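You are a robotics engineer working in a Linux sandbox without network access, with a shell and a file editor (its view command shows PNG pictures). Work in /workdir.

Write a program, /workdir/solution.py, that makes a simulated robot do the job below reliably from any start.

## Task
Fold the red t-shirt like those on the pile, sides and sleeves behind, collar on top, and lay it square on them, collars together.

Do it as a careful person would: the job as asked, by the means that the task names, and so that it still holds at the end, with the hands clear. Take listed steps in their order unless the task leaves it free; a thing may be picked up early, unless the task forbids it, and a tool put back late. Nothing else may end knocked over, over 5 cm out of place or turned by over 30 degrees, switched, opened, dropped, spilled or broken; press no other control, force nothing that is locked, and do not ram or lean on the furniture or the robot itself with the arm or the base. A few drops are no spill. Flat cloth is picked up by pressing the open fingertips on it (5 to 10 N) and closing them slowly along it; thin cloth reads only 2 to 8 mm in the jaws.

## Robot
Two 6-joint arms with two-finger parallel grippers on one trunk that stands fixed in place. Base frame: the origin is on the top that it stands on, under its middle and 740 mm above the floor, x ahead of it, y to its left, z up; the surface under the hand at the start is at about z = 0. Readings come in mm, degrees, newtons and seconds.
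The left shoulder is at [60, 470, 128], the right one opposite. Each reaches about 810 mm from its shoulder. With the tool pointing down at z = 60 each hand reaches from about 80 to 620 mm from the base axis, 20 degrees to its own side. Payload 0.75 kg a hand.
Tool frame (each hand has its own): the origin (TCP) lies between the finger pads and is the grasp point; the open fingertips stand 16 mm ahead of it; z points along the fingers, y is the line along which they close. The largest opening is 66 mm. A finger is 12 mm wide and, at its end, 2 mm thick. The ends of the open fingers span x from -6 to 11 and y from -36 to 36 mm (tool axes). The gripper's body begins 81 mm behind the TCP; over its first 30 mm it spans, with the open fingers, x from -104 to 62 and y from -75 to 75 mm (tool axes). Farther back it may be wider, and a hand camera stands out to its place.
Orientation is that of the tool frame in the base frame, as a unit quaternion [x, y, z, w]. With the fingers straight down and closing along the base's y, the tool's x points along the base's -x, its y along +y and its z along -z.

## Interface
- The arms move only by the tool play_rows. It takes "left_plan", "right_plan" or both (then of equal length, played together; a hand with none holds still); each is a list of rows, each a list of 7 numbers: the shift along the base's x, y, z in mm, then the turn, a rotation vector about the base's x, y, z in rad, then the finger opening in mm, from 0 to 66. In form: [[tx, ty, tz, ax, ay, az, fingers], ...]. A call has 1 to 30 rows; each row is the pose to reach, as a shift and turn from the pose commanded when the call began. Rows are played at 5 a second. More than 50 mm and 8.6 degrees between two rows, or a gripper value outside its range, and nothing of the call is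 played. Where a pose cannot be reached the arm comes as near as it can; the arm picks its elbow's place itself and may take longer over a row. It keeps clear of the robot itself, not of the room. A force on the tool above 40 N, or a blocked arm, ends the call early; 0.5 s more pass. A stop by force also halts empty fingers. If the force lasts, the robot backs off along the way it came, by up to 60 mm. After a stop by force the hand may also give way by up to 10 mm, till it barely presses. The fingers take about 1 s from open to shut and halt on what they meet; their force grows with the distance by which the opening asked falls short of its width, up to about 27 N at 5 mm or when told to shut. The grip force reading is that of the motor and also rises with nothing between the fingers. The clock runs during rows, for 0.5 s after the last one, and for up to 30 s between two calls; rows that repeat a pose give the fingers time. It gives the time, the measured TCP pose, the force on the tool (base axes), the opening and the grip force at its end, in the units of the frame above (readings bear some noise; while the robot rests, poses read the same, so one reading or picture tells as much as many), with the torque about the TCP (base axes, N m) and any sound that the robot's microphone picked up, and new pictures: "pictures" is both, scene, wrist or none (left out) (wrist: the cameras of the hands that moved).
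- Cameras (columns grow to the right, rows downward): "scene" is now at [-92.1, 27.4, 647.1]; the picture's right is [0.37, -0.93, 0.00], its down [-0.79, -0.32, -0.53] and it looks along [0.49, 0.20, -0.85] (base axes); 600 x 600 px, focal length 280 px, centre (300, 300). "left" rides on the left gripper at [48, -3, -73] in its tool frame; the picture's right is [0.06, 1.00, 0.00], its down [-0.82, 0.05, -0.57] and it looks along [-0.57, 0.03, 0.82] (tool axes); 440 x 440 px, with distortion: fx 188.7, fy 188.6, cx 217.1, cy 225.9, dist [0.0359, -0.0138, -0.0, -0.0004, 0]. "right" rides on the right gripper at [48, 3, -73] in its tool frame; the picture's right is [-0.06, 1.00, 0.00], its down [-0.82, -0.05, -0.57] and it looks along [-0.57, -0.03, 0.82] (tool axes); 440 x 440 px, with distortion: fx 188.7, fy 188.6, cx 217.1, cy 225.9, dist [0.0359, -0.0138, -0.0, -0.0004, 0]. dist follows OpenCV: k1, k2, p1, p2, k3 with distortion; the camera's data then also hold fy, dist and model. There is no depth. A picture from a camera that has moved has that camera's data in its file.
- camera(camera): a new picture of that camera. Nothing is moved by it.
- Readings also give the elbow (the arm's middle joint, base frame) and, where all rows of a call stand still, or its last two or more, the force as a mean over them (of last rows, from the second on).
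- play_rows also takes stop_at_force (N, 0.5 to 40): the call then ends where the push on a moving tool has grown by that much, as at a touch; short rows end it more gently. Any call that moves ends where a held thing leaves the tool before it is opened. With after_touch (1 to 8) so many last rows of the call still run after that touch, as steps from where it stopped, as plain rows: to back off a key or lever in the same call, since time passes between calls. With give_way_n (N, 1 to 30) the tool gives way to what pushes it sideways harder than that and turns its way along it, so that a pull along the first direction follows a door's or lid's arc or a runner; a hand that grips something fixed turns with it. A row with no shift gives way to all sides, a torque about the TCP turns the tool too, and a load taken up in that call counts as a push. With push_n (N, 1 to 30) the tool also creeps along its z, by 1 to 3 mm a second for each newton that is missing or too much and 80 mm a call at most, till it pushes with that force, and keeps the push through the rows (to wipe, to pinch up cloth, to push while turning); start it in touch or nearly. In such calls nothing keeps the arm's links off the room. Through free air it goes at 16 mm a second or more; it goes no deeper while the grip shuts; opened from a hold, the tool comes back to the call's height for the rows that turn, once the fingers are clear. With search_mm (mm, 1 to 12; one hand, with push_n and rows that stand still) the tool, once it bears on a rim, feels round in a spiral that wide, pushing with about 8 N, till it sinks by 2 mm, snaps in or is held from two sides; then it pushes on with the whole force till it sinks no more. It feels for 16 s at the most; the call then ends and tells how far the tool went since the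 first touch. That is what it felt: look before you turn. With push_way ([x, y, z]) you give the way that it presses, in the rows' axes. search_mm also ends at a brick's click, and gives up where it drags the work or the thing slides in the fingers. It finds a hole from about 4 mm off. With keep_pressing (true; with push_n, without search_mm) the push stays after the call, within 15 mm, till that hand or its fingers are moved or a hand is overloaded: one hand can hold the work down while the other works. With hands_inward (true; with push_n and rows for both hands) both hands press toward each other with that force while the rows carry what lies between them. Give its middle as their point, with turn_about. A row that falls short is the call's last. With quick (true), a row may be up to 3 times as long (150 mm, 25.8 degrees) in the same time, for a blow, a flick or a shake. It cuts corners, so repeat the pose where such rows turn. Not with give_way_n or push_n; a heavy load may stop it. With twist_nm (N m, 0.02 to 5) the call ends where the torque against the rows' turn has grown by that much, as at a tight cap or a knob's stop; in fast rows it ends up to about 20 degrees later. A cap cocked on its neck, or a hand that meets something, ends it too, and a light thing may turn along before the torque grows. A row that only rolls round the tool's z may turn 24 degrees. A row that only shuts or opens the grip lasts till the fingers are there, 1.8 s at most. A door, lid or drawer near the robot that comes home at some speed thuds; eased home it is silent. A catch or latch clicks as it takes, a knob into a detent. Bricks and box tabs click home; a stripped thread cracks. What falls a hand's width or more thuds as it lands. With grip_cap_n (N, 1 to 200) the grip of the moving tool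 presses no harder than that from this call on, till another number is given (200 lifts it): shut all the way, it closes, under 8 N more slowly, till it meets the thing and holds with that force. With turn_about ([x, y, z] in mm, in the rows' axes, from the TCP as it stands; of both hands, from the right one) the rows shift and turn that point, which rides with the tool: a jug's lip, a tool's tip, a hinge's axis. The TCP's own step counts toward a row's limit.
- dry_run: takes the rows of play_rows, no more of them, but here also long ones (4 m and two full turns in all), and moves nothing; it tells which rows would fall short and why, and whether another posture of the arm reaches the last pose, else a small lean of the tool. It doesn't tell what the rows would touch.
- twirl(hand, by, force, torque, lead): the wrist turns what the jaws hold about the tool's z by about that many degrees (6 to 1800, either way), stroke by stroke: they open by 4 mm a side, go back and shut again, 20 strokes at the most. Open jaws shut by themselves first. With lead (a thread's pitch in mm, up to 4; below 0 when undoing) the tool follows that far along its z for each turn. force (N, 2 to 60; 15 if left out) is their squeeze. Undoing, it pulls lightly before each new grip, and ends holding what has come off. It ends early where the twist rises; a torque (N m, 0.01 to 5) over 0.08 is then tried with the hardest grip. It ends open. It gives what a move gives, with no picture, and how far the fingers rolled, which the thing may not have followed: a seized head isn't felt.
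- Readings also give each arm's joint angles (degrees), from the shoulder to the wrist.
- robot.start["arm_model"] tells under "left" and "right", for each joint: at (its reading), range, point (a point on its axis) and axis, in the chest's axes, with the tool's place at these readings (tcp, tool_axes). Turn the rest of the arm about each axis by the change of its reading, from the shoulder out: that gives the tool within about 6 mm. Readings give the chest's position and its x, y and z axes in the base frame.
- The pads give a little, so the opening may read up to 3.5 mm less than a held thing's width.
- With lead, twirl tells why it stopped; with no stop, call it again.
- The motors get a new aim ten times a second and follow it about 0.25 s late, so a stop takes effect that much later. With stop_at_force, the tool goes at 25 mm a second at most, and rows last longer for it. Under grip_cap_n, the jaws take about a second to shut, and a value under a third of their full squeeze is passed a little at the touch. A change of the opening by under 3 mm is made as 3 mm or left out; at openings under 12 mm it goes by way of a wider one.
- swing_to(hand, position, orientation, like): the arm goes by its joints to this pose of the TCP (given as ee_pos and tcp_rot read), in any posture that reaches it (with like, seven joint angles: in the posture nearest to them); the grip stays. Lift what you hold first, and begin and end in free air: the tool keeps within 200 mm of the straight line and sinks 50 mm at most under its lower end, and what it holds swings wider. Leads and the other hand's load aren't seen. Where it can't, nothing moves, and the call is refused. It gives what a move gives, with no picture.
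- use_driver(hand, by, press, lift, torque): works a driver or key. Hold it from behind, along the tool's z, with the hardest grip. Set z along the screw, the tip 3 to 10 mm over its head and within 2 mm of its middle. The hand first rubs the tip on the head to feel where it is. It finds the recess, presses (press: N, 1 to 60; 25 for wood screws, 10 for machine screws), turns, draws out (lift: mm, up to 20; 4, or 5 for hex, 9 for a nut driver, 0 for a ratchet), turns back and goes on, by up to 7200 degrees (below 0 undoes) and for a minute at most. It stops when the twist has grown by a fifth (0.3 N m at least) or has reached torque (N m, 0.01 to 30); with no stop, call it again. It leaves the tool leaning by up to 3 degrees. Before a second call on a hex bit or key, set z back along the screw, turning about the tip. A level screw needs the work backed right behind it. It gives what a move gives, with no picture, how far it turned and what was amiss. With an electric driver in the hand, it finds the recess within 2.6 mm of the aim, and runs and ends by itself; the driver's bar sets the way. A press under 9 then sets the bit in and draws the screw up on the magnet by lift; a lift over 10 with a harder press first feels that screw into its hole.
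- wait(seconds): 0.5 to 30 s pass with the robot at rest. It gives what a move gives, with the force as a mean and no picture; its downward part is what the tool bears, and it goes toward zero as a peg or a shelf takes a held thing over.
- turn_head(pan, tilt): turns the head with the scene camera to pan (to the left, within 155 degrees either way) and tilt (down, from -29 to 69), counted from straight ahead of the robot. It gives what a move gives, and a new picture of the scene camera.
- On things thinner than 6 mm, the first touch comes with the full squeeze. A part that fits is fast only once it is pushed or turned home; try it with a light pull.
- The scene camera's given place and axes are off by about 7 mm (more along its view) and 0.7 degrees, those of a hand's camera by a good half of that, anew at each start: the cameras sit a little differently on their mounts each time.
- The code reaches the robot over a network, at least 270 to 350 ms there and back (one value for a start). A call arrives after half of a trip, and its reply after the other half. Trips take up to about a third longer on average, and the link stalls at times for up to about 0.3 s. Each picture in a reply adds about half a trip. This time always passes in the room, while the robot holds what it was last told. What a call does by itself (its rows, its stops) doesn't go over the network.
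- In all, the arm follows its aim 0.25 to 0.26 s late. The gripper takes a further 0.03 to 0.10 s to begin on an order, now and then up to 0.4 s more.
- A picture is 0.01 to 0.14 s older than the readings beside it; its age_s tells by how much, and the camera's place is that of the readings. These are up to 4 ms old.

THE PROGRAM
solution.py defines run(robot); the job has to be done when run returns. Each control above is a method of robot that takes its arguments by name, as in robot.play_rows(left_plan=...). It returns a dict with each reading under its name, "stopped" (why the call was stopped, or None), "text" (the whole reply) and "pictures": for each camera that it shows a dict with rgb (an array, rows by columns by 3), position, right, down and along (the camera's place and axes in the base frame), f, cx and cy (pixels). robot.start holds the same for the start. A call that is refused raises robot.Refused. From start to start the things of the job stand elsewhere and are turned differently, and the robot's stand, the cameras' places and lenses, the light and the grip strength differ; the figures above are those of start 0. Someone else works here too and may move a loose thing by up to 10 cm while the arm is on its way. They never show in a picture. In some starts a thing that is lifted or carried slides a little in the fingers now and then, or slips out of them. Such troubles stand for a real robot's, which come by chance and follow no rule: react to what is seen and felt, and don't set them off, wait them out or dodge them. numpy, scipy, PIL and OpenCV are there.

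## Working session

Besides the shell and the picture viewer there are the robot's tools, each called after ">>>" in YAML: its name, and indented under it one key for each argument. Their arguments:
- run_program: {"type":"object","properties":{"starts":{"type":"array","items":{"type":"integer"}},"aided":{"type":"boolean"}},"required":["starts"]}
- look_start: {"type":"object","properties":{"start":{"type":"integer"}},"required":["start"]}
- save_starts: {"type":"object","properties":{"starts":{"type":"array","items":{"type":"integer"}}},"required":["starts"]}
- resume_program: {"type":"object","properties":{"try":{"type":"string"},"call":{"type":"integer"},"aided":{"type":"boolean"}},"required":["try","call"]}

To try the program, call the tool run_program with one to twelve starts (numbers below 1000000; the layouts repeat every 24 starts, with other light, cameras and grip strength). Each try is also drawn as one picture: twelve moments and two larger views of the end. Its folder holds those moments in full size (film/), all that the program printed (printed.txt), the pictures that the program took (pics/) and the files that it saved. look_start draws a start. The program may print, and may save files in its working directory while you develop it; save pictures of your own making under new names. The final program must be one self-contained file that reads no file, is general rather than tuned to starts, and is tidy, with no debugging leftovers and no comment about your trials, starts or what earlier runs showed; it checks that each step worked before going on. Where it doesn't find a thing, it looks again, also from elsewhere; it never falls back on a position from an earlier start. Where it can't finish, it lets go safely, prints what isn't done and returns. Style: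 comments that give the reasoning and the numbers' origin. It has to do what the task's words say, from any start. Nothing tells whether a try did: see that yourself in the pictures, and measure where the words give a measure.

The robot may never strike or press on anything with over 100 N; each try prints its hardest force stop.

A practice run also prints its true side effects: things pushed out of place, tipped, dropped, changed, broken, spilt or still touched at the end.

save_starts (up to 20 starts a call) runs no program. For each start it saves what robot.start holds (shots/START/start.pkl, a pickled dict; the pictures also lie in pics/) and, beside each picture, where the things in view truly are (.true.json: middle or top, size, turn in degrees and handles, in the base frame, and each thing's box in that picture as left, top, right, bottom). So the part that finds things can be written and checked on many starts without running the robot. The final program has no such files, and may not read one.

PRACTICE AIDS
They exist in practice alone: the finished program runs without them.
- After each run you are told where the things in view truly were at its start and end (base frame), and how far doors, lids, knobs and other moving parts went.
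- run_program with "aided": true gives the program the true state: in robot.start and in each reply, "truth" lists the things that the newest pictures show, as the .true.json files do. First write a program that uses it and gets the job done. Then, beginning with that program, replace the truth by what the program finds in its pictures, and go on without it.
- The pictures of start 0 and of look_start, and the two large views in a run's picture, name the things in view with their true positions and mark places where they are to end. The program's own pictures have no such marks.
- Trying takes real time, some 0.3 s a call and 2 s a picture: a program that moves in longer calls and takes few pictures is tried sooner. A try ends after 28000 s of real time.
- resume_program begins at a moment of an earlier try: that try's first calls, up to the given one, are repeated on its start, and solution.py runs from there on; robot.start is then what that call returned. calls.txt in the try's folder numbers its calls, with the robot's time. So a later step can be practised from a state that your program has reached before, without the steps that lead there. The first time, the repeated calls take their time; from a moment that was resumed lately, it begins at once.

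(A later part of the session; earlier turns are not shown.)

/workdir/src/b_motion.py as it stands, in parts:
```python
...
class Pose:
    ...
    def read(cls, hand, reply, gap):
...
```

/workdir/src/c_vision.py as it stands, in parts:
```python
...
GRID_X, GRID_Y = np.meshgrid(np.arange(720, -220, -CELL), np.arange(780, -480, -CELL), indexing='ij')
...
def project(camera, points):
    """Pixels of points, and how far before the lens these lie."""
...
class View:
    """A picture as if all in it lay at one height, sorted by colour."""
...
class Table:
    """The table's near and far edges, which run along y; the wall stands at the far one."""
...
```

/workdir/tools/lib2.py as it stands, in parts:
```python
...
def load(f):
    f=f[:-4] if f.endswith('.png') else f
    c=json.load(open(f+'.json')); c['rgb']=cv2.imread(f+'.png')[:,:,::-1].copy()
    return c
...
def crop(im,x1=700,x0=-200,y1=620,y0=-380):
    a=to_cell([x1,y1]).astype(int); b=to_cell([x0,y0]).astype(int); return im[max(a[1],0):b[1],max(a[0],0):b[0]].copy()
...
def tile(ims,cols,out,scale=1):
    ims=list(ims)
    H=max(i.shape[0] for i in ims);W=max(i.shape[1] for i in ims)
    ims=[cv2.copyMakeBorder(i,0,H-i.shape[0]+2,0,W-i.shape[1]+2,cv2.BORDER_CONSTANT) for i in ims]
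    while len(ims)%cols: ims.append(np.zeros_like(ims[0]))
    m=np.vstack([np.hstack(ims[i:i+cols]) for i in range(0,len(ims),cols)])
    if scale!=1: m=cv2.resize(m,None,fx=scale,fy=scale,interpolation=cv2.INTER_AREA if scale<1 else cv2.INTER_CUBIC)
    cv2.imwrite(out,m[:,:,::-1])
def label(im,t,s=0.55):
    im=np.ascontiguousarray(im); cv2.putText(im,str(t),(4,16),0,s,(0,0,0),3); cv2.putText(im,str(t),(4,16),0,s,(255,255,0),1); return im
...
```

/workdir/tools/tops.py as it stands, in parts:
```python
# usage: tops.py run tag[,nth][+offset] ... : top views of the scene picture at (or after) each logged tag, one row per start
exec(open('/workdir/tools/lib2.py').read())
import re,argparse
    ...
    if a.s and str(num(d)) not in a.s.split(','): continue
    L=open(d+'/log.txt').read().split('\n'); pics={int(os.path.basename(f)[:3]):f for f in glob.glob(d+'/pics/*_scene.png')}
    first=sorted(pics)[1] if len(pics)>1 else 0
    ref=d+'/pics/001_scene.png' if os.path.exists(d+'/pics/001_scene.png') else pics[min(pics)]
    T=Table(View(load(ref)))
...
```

View /workdir/out/a.png

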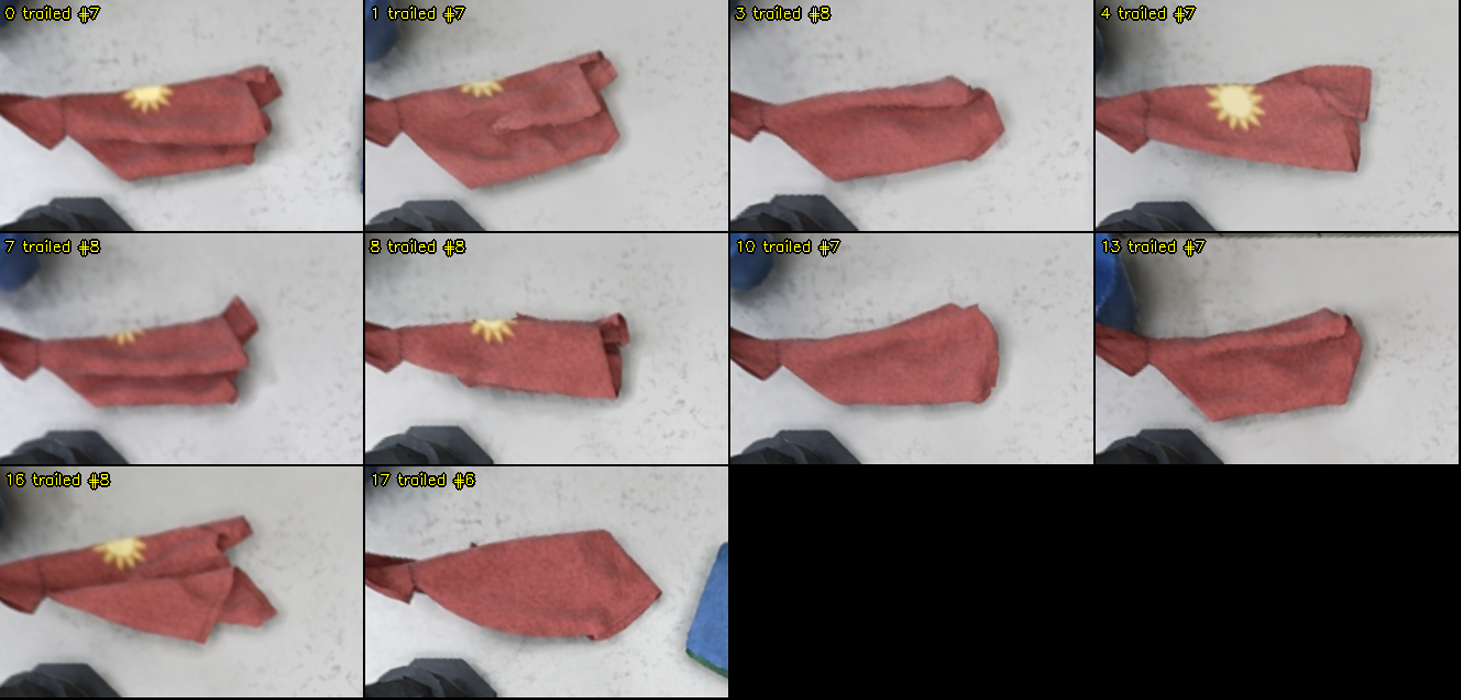

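View /workdir/out/b.png

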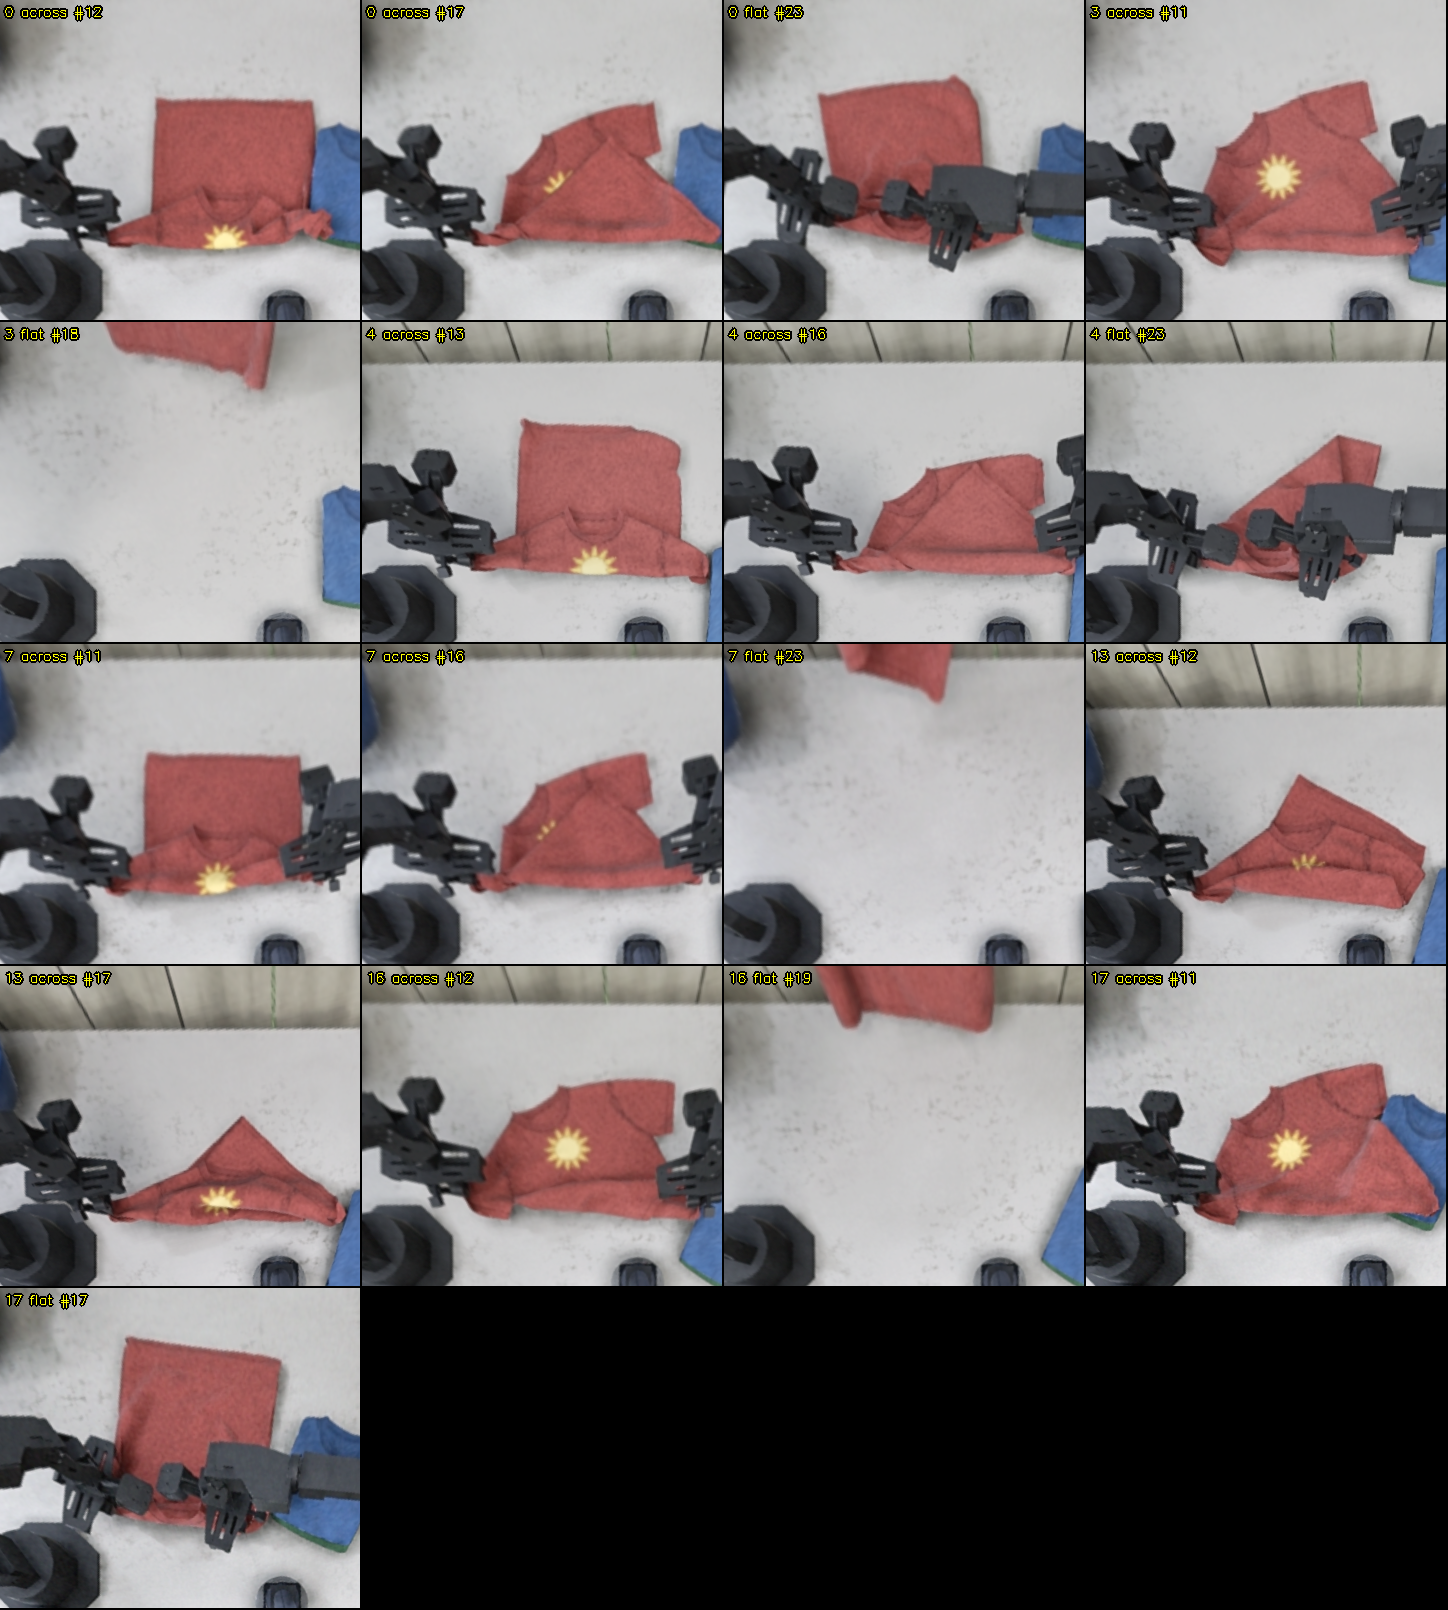

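```bash
cd /workdir; ls runs/008_start16/pics/*.png | xargs -n1 basename | tr '\n' ' '; cat runs/008_start16/calls.txt | tr '\n' ';'; cat runs/008_start16/pics/012_scene.json; grep -h "stopped" runs/008*/log.txt | cut -c1-220
```

```text
000_left.png 000_right.png 000_scene.png 001_scene.png 002_scene.png 003_left.png 003_scene.png 008_scene.png 009_right.png 009_scene.png 012_scene.png 014_scene.png 016_left.png 016_right.png 016_scene.png 019_scene.png 020_scene.png 022_scene.png 023_left.png 023_scene.png 025_scene.png 027_scene.png 028_left.png 028_scene.png 030_scene.png 032_scene.png 033_left.png 033_scene.png 035_scene.png 037_scene.png 038_left.png 038_scene.png 041_scene.png 043_scene.png 1 1.6 s turn_head;2 3.7 s play_rows;3 6.5 s play_rows;4 14.2 s play_rows;5 21.1 s play_rows;6 22.3 s play_rows;7 25.3 s play_rows;8 32.9 s play_rows;9 38.4 s play_rows;10 40.7 s play_rows;11 42.8 s play_rows;12 45.6 s play_rows;13 48.1 s play_rows;14 56.0 s play_rows;15 60.7 s play_rows;16 64.7 s play_rows;17 66.8 s play_rows;18 69.5 s play_rows;19 72.9 s play_rows;20 77.1 s play_rows;21 80.1 s play_rows;22 82.3 s play_rows;23 85.1 s play_rows;24 88.6 s play_rows;25 92.5 s play_rows;26 94.5 s play_rows;27 96.8 s play_rows;28 100.0 s play_rows;29 102.7 s play_rows;30 106.8 s play_rows;31 109.7 s play_rows;32 111.9 s play_rows;33 114.2 s play_rows;34 116.7 s play_rows;35 124.3 s play_rows;36 126.4 s play_rows;37 128.6 s play_rows;38 130.9 s play_rows;{"position": [-85.8, 19.9, 651.0], "right": [0.2585, -0.966, 0.0], "down": [-0.791, -0.2116, -0.5741], "along": [0.5546, 0.1484, -0.8188], "f": 255.1, "cx": 300.0, "cy": 300.0, "age_s": 0.045}  7.5 #4 stopped None ["left hand out of reach, approached as far as the arm can: row 1 (row 1: the arm would meet the robot's body; short by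 10.0 mm and 0.0 degrees)"]
  7.4 #4 stopped None ["left hand out of reach, approached as far as the arm can: row 1 (row 1: the arm would meet the robot's body; short by 10.0 mm and 0.0 degrees)"]
```

```bash
cd /workdir; cat > /tmp/a.py <<'E'
exec(open('/workdir/tools/lib2.py').read())
ims=[]
for n,first in((0,27),(3,21),(4,26),(7,26),(16,22),(17,19)):
    d=f'runs/008_start{n}'; T=Table(View(load(d+'/pics/001_scene')))
    fs=[f for f in sorted(glob.glob(d+'/pics/*_scene.png')) if int(os.path.basename(f)[:3])>=first-3]
    for f in fs:
        if os.path.exists(f.replace('scene','left')): continue
        v=View(load(f),3,T)
        if (~v.known&(GRID_X>100)&(GRID_X<500)&(GRID_Y>0)&(GRID_Y<330)).sum()>1500 or (v.cloth&(GRID_X<300)).sum()<2000: continue
        ims.append(label(crop(np.clip(v.rgb**0.8*200,0,255).astype(np.uint8),600,20,500,-100),f'{n} {os.path.basename(f)[:3]}'))
tile(ims,5,'out/a.png',1.0)
E
python3 /tmp/a.py
```

```text
(no output)
```

View /workdir/out/a.png

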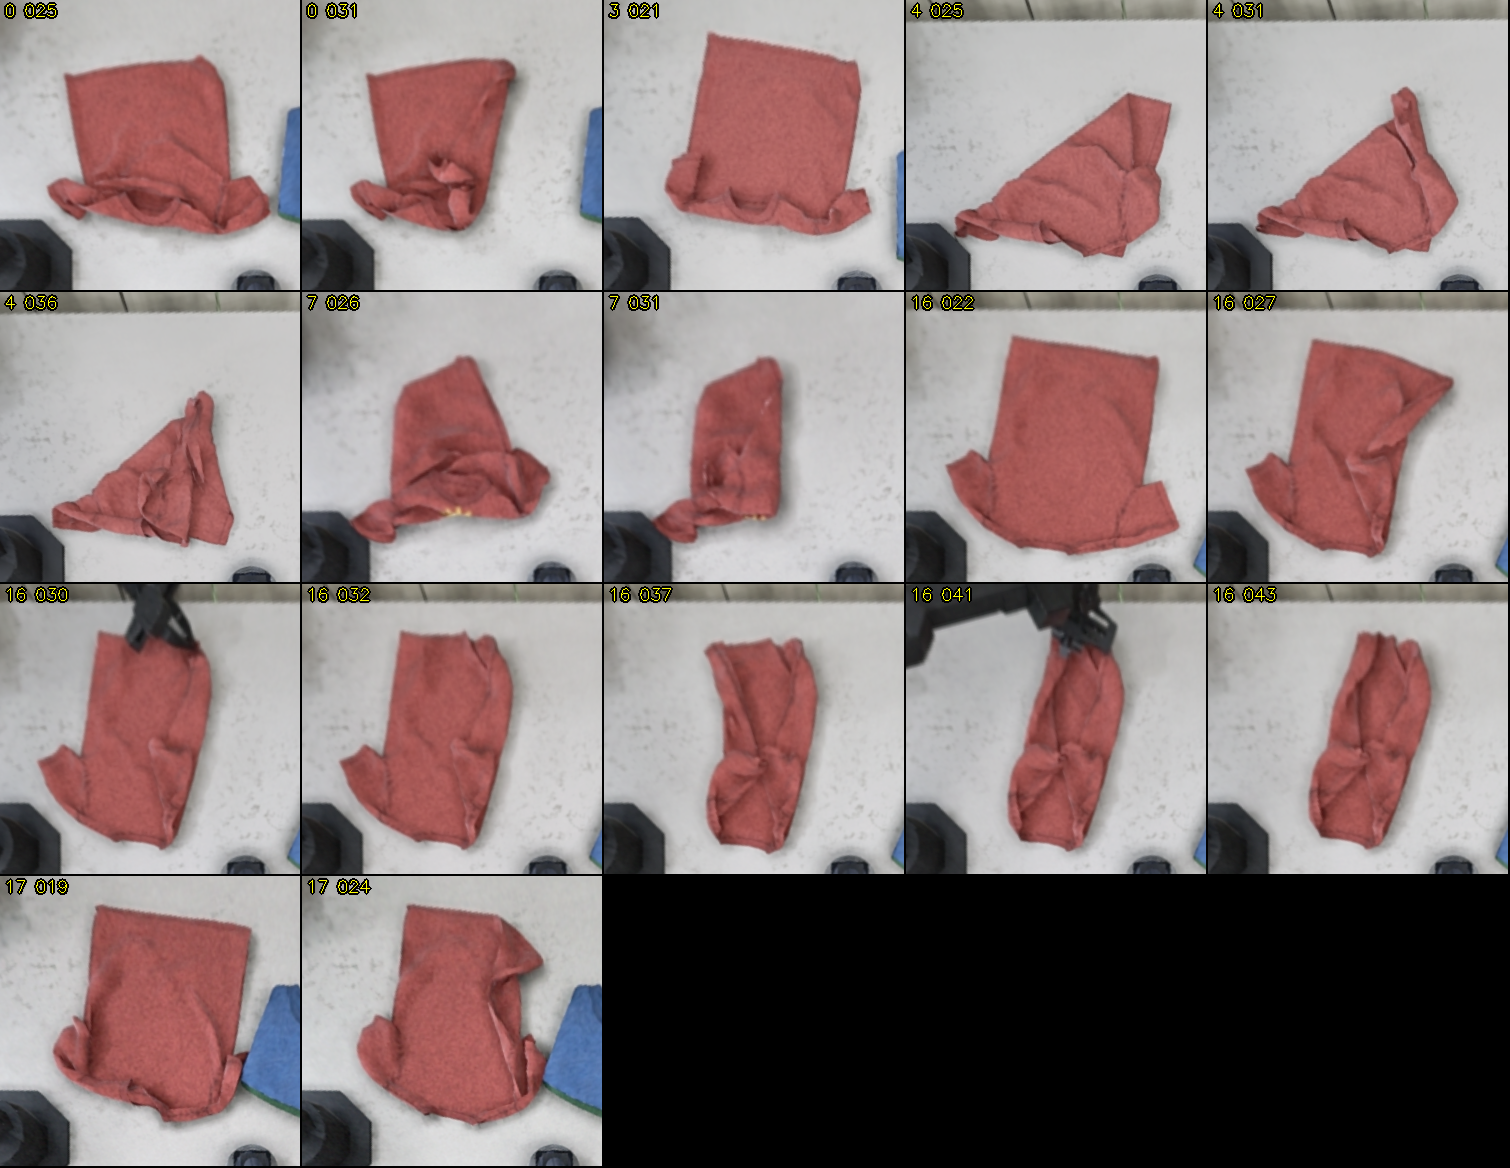

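```bash
cd /workdir; cat > /tmp/a.py <<'E'
exec(open('/workdir/tools/lib2.py').read())
ims=[]
def draw(c,s,box=None):
    im=cv2.resize((255*(c['rgb']/255.)**0.7).astype(np.uint8),None,fx=s,fy=s,interpolation=cv2.INTER_CUBIC)
    for xt,col in((0,(255,0,0)),(-100,(0,255,0)),(-200,(0,0,255))):
        P=np.array([[xt*z/600,0,z] for z in range(0,601,100)],float); uv,dp=project(c,P)
        for q,dd in zip(uv*s,dp):
            if dd>0: cv2.circle(im,tuple(q.astype(int)),3,col,-1)
    return im
c=pickle.load(open('shots/2/start.pkl','rb'))['pictures']['scene']; print(c['position'])
im=draw(c,4); m=(project(c,np.array([0,0,300.]))[0]*4).astype(int); ims.append(im[max(0,m[1]-220):m[1]+220,max(0,m[0]-220):m[0]+220])
best=[]
for f in glob.glob('runs/00[78]*/pics/*_left.png')+glob.glob('runs/00[78]*/pics/*_right.png'):
    j=json.load(open(f[:-4]+'.json')); uv,dp=project(j,np.array([[-z/6,0,z] for z in range(0,601,100)],float))
    ok=((dp>50)&(uv[:,0]>0)&(uv[:,0]<440)&(uv[:,1]>0)&(uv[:,1]<440)).sum()
    best.append((ok*abs(j['position'][1])**0.3,f))
for _,f in sorted(best)[::-1][:5]: ims.append(draw(load(f),1))
tile(ims,3,'out/a.png')
E
python3 /tmp/a.py
```

```text
[-4.1038e+03  3.3000e+00  1.3661e+03]
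```

View /workdir/out/a.png

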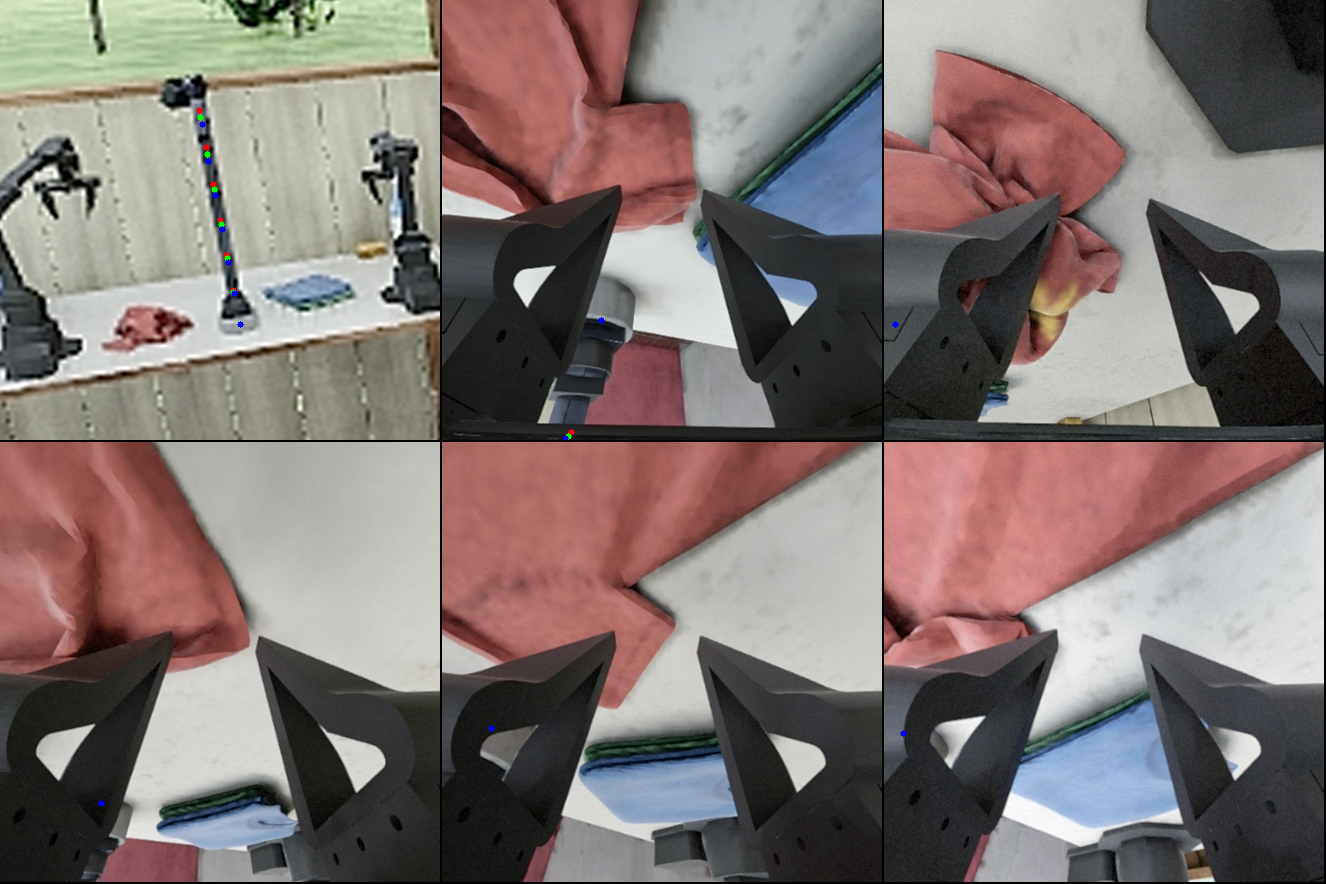

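```bash
cd /workdir && ls && wc -l src/*.py tools/* && cat src/a_head.py src/b_motion.py
```

```text
__pycache__
dev
out
pics
runs
shots
solution.py
src
start0
tools
   43 src/a_head.py
  187 src/b_motion.py
  170 src/c_vision.py
  115 src/d_shapes.py
  145 src/e_skills.py
  132 src/f_spread.py
   35 src/y_debug.py
   60 src/z_exp.py
    2 tools/build.sh
   23 tools/lib.py
   35 tools/lib2.py
   82 tools/mock.py
   16 tools/mont.py
   13 tools/montage_starts.py
   22 tools/tops.py
 1080 total
"""Folds the red t-shirt like those on the pile and lays it on them.

Lengths are in mm and angles in degrees, in the base frame unless said otherwise.
"""
import math

import cv2
import numpy as np
from scipy import ndimage, optimize
from scipy.spatial.transform import Rotation

LEFT, RIGHT = HANDS = ('left', 'right')


class Setback(Exception):
    """A step did not work, but the shirt can be taken up again."""


def unit(v):
    v = np.asarray(v, float)
    return v / (np.linalg.norm(v) + 1e-9)


def way(angle):
    return np.array([math.cos(math.radians(angle)), math.sin(math.radians(angle))])


def azimuth(v):
    return math.degrees(math.atan2(v[1], v[0]))


def wrap(angle, period=360):
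    return (angle + period / 2) % period - period / 2


def dist(a, b):
    return float(np.linalg.norm(np.asarray(a, float)[:2] - np.asarray(b, float)[:2]))


def at(xy, z):
    return np.array([xy[0], xy[1], z], float)


# ---------------------------------------------------------------- arms

SHOULDER = {LEFT: np.array([60., 470, 128]), RIGHT: np.array([60., -470, 128])}
UPPER_ARM, FOREARM, WRIST_TO_TCP = 306, 300, 200   # from robot.start['arm_model']
TCP_TO_TIP = 16
MAX_WRIST_REACH = 586   # leaves the elbow bent by 30 degrees
MAX_WRIST_PITCH = 116   # the joint ends at 126
MAX_ROLL = 168          # the joint ends at 175
DOWN = Rotation.from_quat([0, 1, 0, 0])
# The hand's rail, its block, its camera and its wrist, as [x, y, z, radius] in tool axes.
HAND_BALLS = np.array([[0, 46, -84, 36], [0, -46, -84, 36], [-80, 0, -116, 30], [44, 0, -84, 22],
                       [0, 0, -140, 36], [0, 0, -200, 42]], float)


def bearing(hand, p):
    return azimuth(np.asarray(p)[:2] - SHOULDER[hand][:2])


def radius(hand, p):
    return dist(p, SHOULDER[hand])


class Pose:
    """A hand's pose. tip is the point between the fingertips; yaw is the heading of the
    tool's -x, so the jaws close along yaw + 90; lean is how far the fingers swing out
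    of the vertical, away from the arm's foot and to the left of that."""

    def __init__(self, hand, tip, yaw, lean=(0, 0), gap=0):
        self.hand, self.tip, self.gap = hand, np.array(tip, float), gap
        self.bearing = bearing(hand, tip)
        self.yaw, self.lean = yaw, np.array(lean, float)

    @classmethod
    def read(cls, hand, reply, gap):
        rot = Rotation.from_quat(reply[hand + '_tcp_rot'])
        fingers = rot.apply([0, 0, 1])
        pose = cls(hand, np.array(reply[hand + '_ee_pos']) + TCP_TO_TIP * fingers, 0, gap=gap)
        swing = math.degrees(math.acos(np.clip(-fingers[2], -1, 1)))
        pose.lean = swing * way(azimuth(fingers) - pose.bearing)
        heading = azimuth((pose.leaning().inv() * rot).apply([-1, 0, 0]))
        pose.yaw = pose.bearing + wrap(heading - pose.bearing)
        return pose

    def leaning(self):
        x, y = self.lean[0] * way(self.bearing) + self.lean[1] * way(self.bearing + 90)
        return Rotation.from_rotvec(np.radians([y, -x, 0]))

    def rotation(self):
        return self.leaning() * Rotation.from_rotvec([0, 0, math.radians(self.yaw)]) * DOWN

    def fingers(self):
        swing = math.radians(np.linalg.norm(self.lean))
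        return at(math.sin(swing) * way(self.bearing + azimuth(self.lean)), -math.cos(swing))

    def tcp(self):
        return self.tip - TCP_TO_TIP * self.fingers()

    def wrist(self):
        return self.tip - (TCP_TO_TIP + WRIST_TO_TCP) * self.fingers()

    def reachable(self):
        span = self.wrist() - SHOULDER[self.hand]
        length = np.linalg.norm(span)
        if length > MAX_WRIST_REACH:
            return False
        slope = math.atan2(math.hypot(*span[:2]), span[2]) + math.acos(length / (UPPER_ARM + FOREARM))
        forearm = at(math.sin(slope) * unit(span[:2]), math.cos(slope))
        return forearm @ self.fingers() > math.cos(math.radians(MAX_WRIST_PITCH))

    def leaned_clear(self, wall):
        """The same pose, with the fingers swung outward just as far as it takes for the arm
        to reach, and for the hand's body to keep off the wall."""
        def leaned(extra):
            return Pose(self.hand, self.tip, self.yaw, self.lean + [extra, 0], self.gap)

        def fine(pose):
            if pose.tip[0] > wall - 150 and pose.lean[0] < 55:
                middles, radii = pose.balls()
                if (middles[:, 0] + radii).max() > wall - 20:
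                    return False
            return pose.reachable()
        if fine(self):
            return self
        most = 105 - self.lean[0]
        high = next((e for e in np.arange(5, most, 5.) if fine(leaned(e))), most)
        low = high - 5
        for _ in range(4):
            mid = (low + high) / 2
            low, high = (low, mid) if fine(leaned(mid)) else (mid, high)
        return leaned(high)

    def toward(self, goal, part, swing=False):
        """Part of the way to the goal: straight, or swinging round the arm's foot."""
        mix = lambda a, b: a + part * (b - a)
        tip = mix(self.tip, goal.tip)
        if swing:
            out = mix(radius(self.hand, self.tip), radius(self.hand, goal.tip))
            tip[:2] = SHOULDER[self.hand][:2] + out * way(mix(self.bearing, goal.bearing))
        pose = Pose(self.hand, tip, mix(self.yaw, goal.yaw), mix(self.lean, goal.lean), goal.gap)
        pose.yaw = pose.bearing + np.clip(pose.yaw - pose.bearing, -MAX_ROLL, MAX_ROLL)
        return pose

    def balls(self):
        """The hand as balls: their middles and radii."""
        return self.tcp() + self.rotation().apply(HAND_BALLS[:, :3]), HAND_BALLS[:, 3]


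def to(tip=None, yaw=None, lean=None, gap=None, by=None):
    """A hand's goal in one leg of a move; what is left out stays as it is. A new tip
    brings the fingers as upright as the arm allows, unless a lean is given."""
    return dict(tip=tip, yaw=yaw, lean=lean, gap=gap, by=by)


class Leg:
    """A stretch of a move: the hands' goals, at what mean speed, in how many rows at least."""

    def __init__(self, goals=None, speed=500, rows=1, ease=False, swing=False):
        self.goals, self.speed, self.rows, self.ease, self.swing = goals or {}, speed, rows, ease, swing


class Arms:
    """Turns legs into rows. The soft joints rest off their command, so each move is
    reckoned from the measured pose and the error does not add up."""

    def __init__(self, robot):
        self.robot, self.reply, self.wall = robot, robot.start, math.inf
        self.gap = {h: float(np.clip(robot.start[h + '_grip_width'], 0, 66)) for h in HANDS}

    def pose(self, hand):
        return Pose.read(hand, self.reply, self.gap[hand])

    def holds(self, hand):
        """Shut on nothing the jaws read 0.0; a single ply reads about 1 mm."""
        return self.gap[hand] == 0 and self.reply[hand + '_grip_width'] > 0.3

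    def goal_pose(self, now, goal):
        pick = lambda key, default: default if goal[key] is None else goal[key]
        tip = pick('tip', now.tip + pick('by', 0))
        pose = Pose(now.hand, tip, pick('yaw', now.yaw), pick('lean', now.lean if goal['tip'] is None else (0, 0)),
                    pick('gap', now.gap))
        return pose.toward(pose, 1).leaned_clear(self.wall)

    def leg_rows(self, start, end, leg, quick):
        max_step, max_turn = (140, 22) if quick else (46, 8)   # a little under the rows' limits
        length = max(np.linalg.norm(end[h].tip - start[h].tip) for h in start)
        count = max(leg.rows, math.ceil(5 * length / leg.speed))
        while True:
            parts = np.linspace(0, 1, count + 1)
            if leg.ease:
                parts = (1 - np.cos(np.pi * parts)) / 2
            rows = [start] + [{h: start[h].toward(end[h], p, leg.swing).leaned_clear(self.wall) for h in start}
                              for p in parts[1:]]
            over = max(max(np.linalg.norm(b[h].tcp() - a[h].tcp()) / max_step,
                           math.degrees((b[h].rotation() * a[h].rotation().inv()).magnitude()) / max_turn)
                       for a, b in zip(rows, rows[1:]) for h in start)
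            if over <= 1 or count >= 60:
                return rows[1:]
            count = max(count + 1, min(math.ceil(count * over), 2 * count + 4))

    def move(self, *legs, pictures=None, **options):
        """Plays the legs; tells whether they were played to the end."""
        quick = not options
        hands = [h for h in HANDS if any(h in leg.goals for leg in legs)]
        now, rows = {h: self.pose(h) for h in hands}, []
        anchor = now
        for leg in legs:
            end = {h: self.goal_pose(now[h], leg.goals.get(h, to())) for h in hands}
            rows += self.leg_rows(now, end, leg, quick)
            now = end
        while rows:
            played, rows = rows[:30], rows[30:]
            call = {h + '_plan': [[float(v) for v in (*(row[h].tcp() - anchor[h].tcp()),
                                                      *(row[h].rotation() * anchor[h].rotation().inv()).as_rotvec(),
                                                      row[h].gap)] for row in played] for h in hands}
            if quick:
                call['quick'] = True
            if pictures and not rows:
                call['pictures'] = pictures
            self.reply = self.robot.play_rows(**call, **options)
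            anchor = played[-1]
            self.gap.update({h: anchor[h].gap for h in hands})
            if self.reply['stopped'] or 'out of reach' in self.reply['text']:
                log('stopped', self.reply['stopped'], [l for l in self.reply['text'].split('\n') if 'reach' in l or 'stop' in l])
                return False
        return True
```

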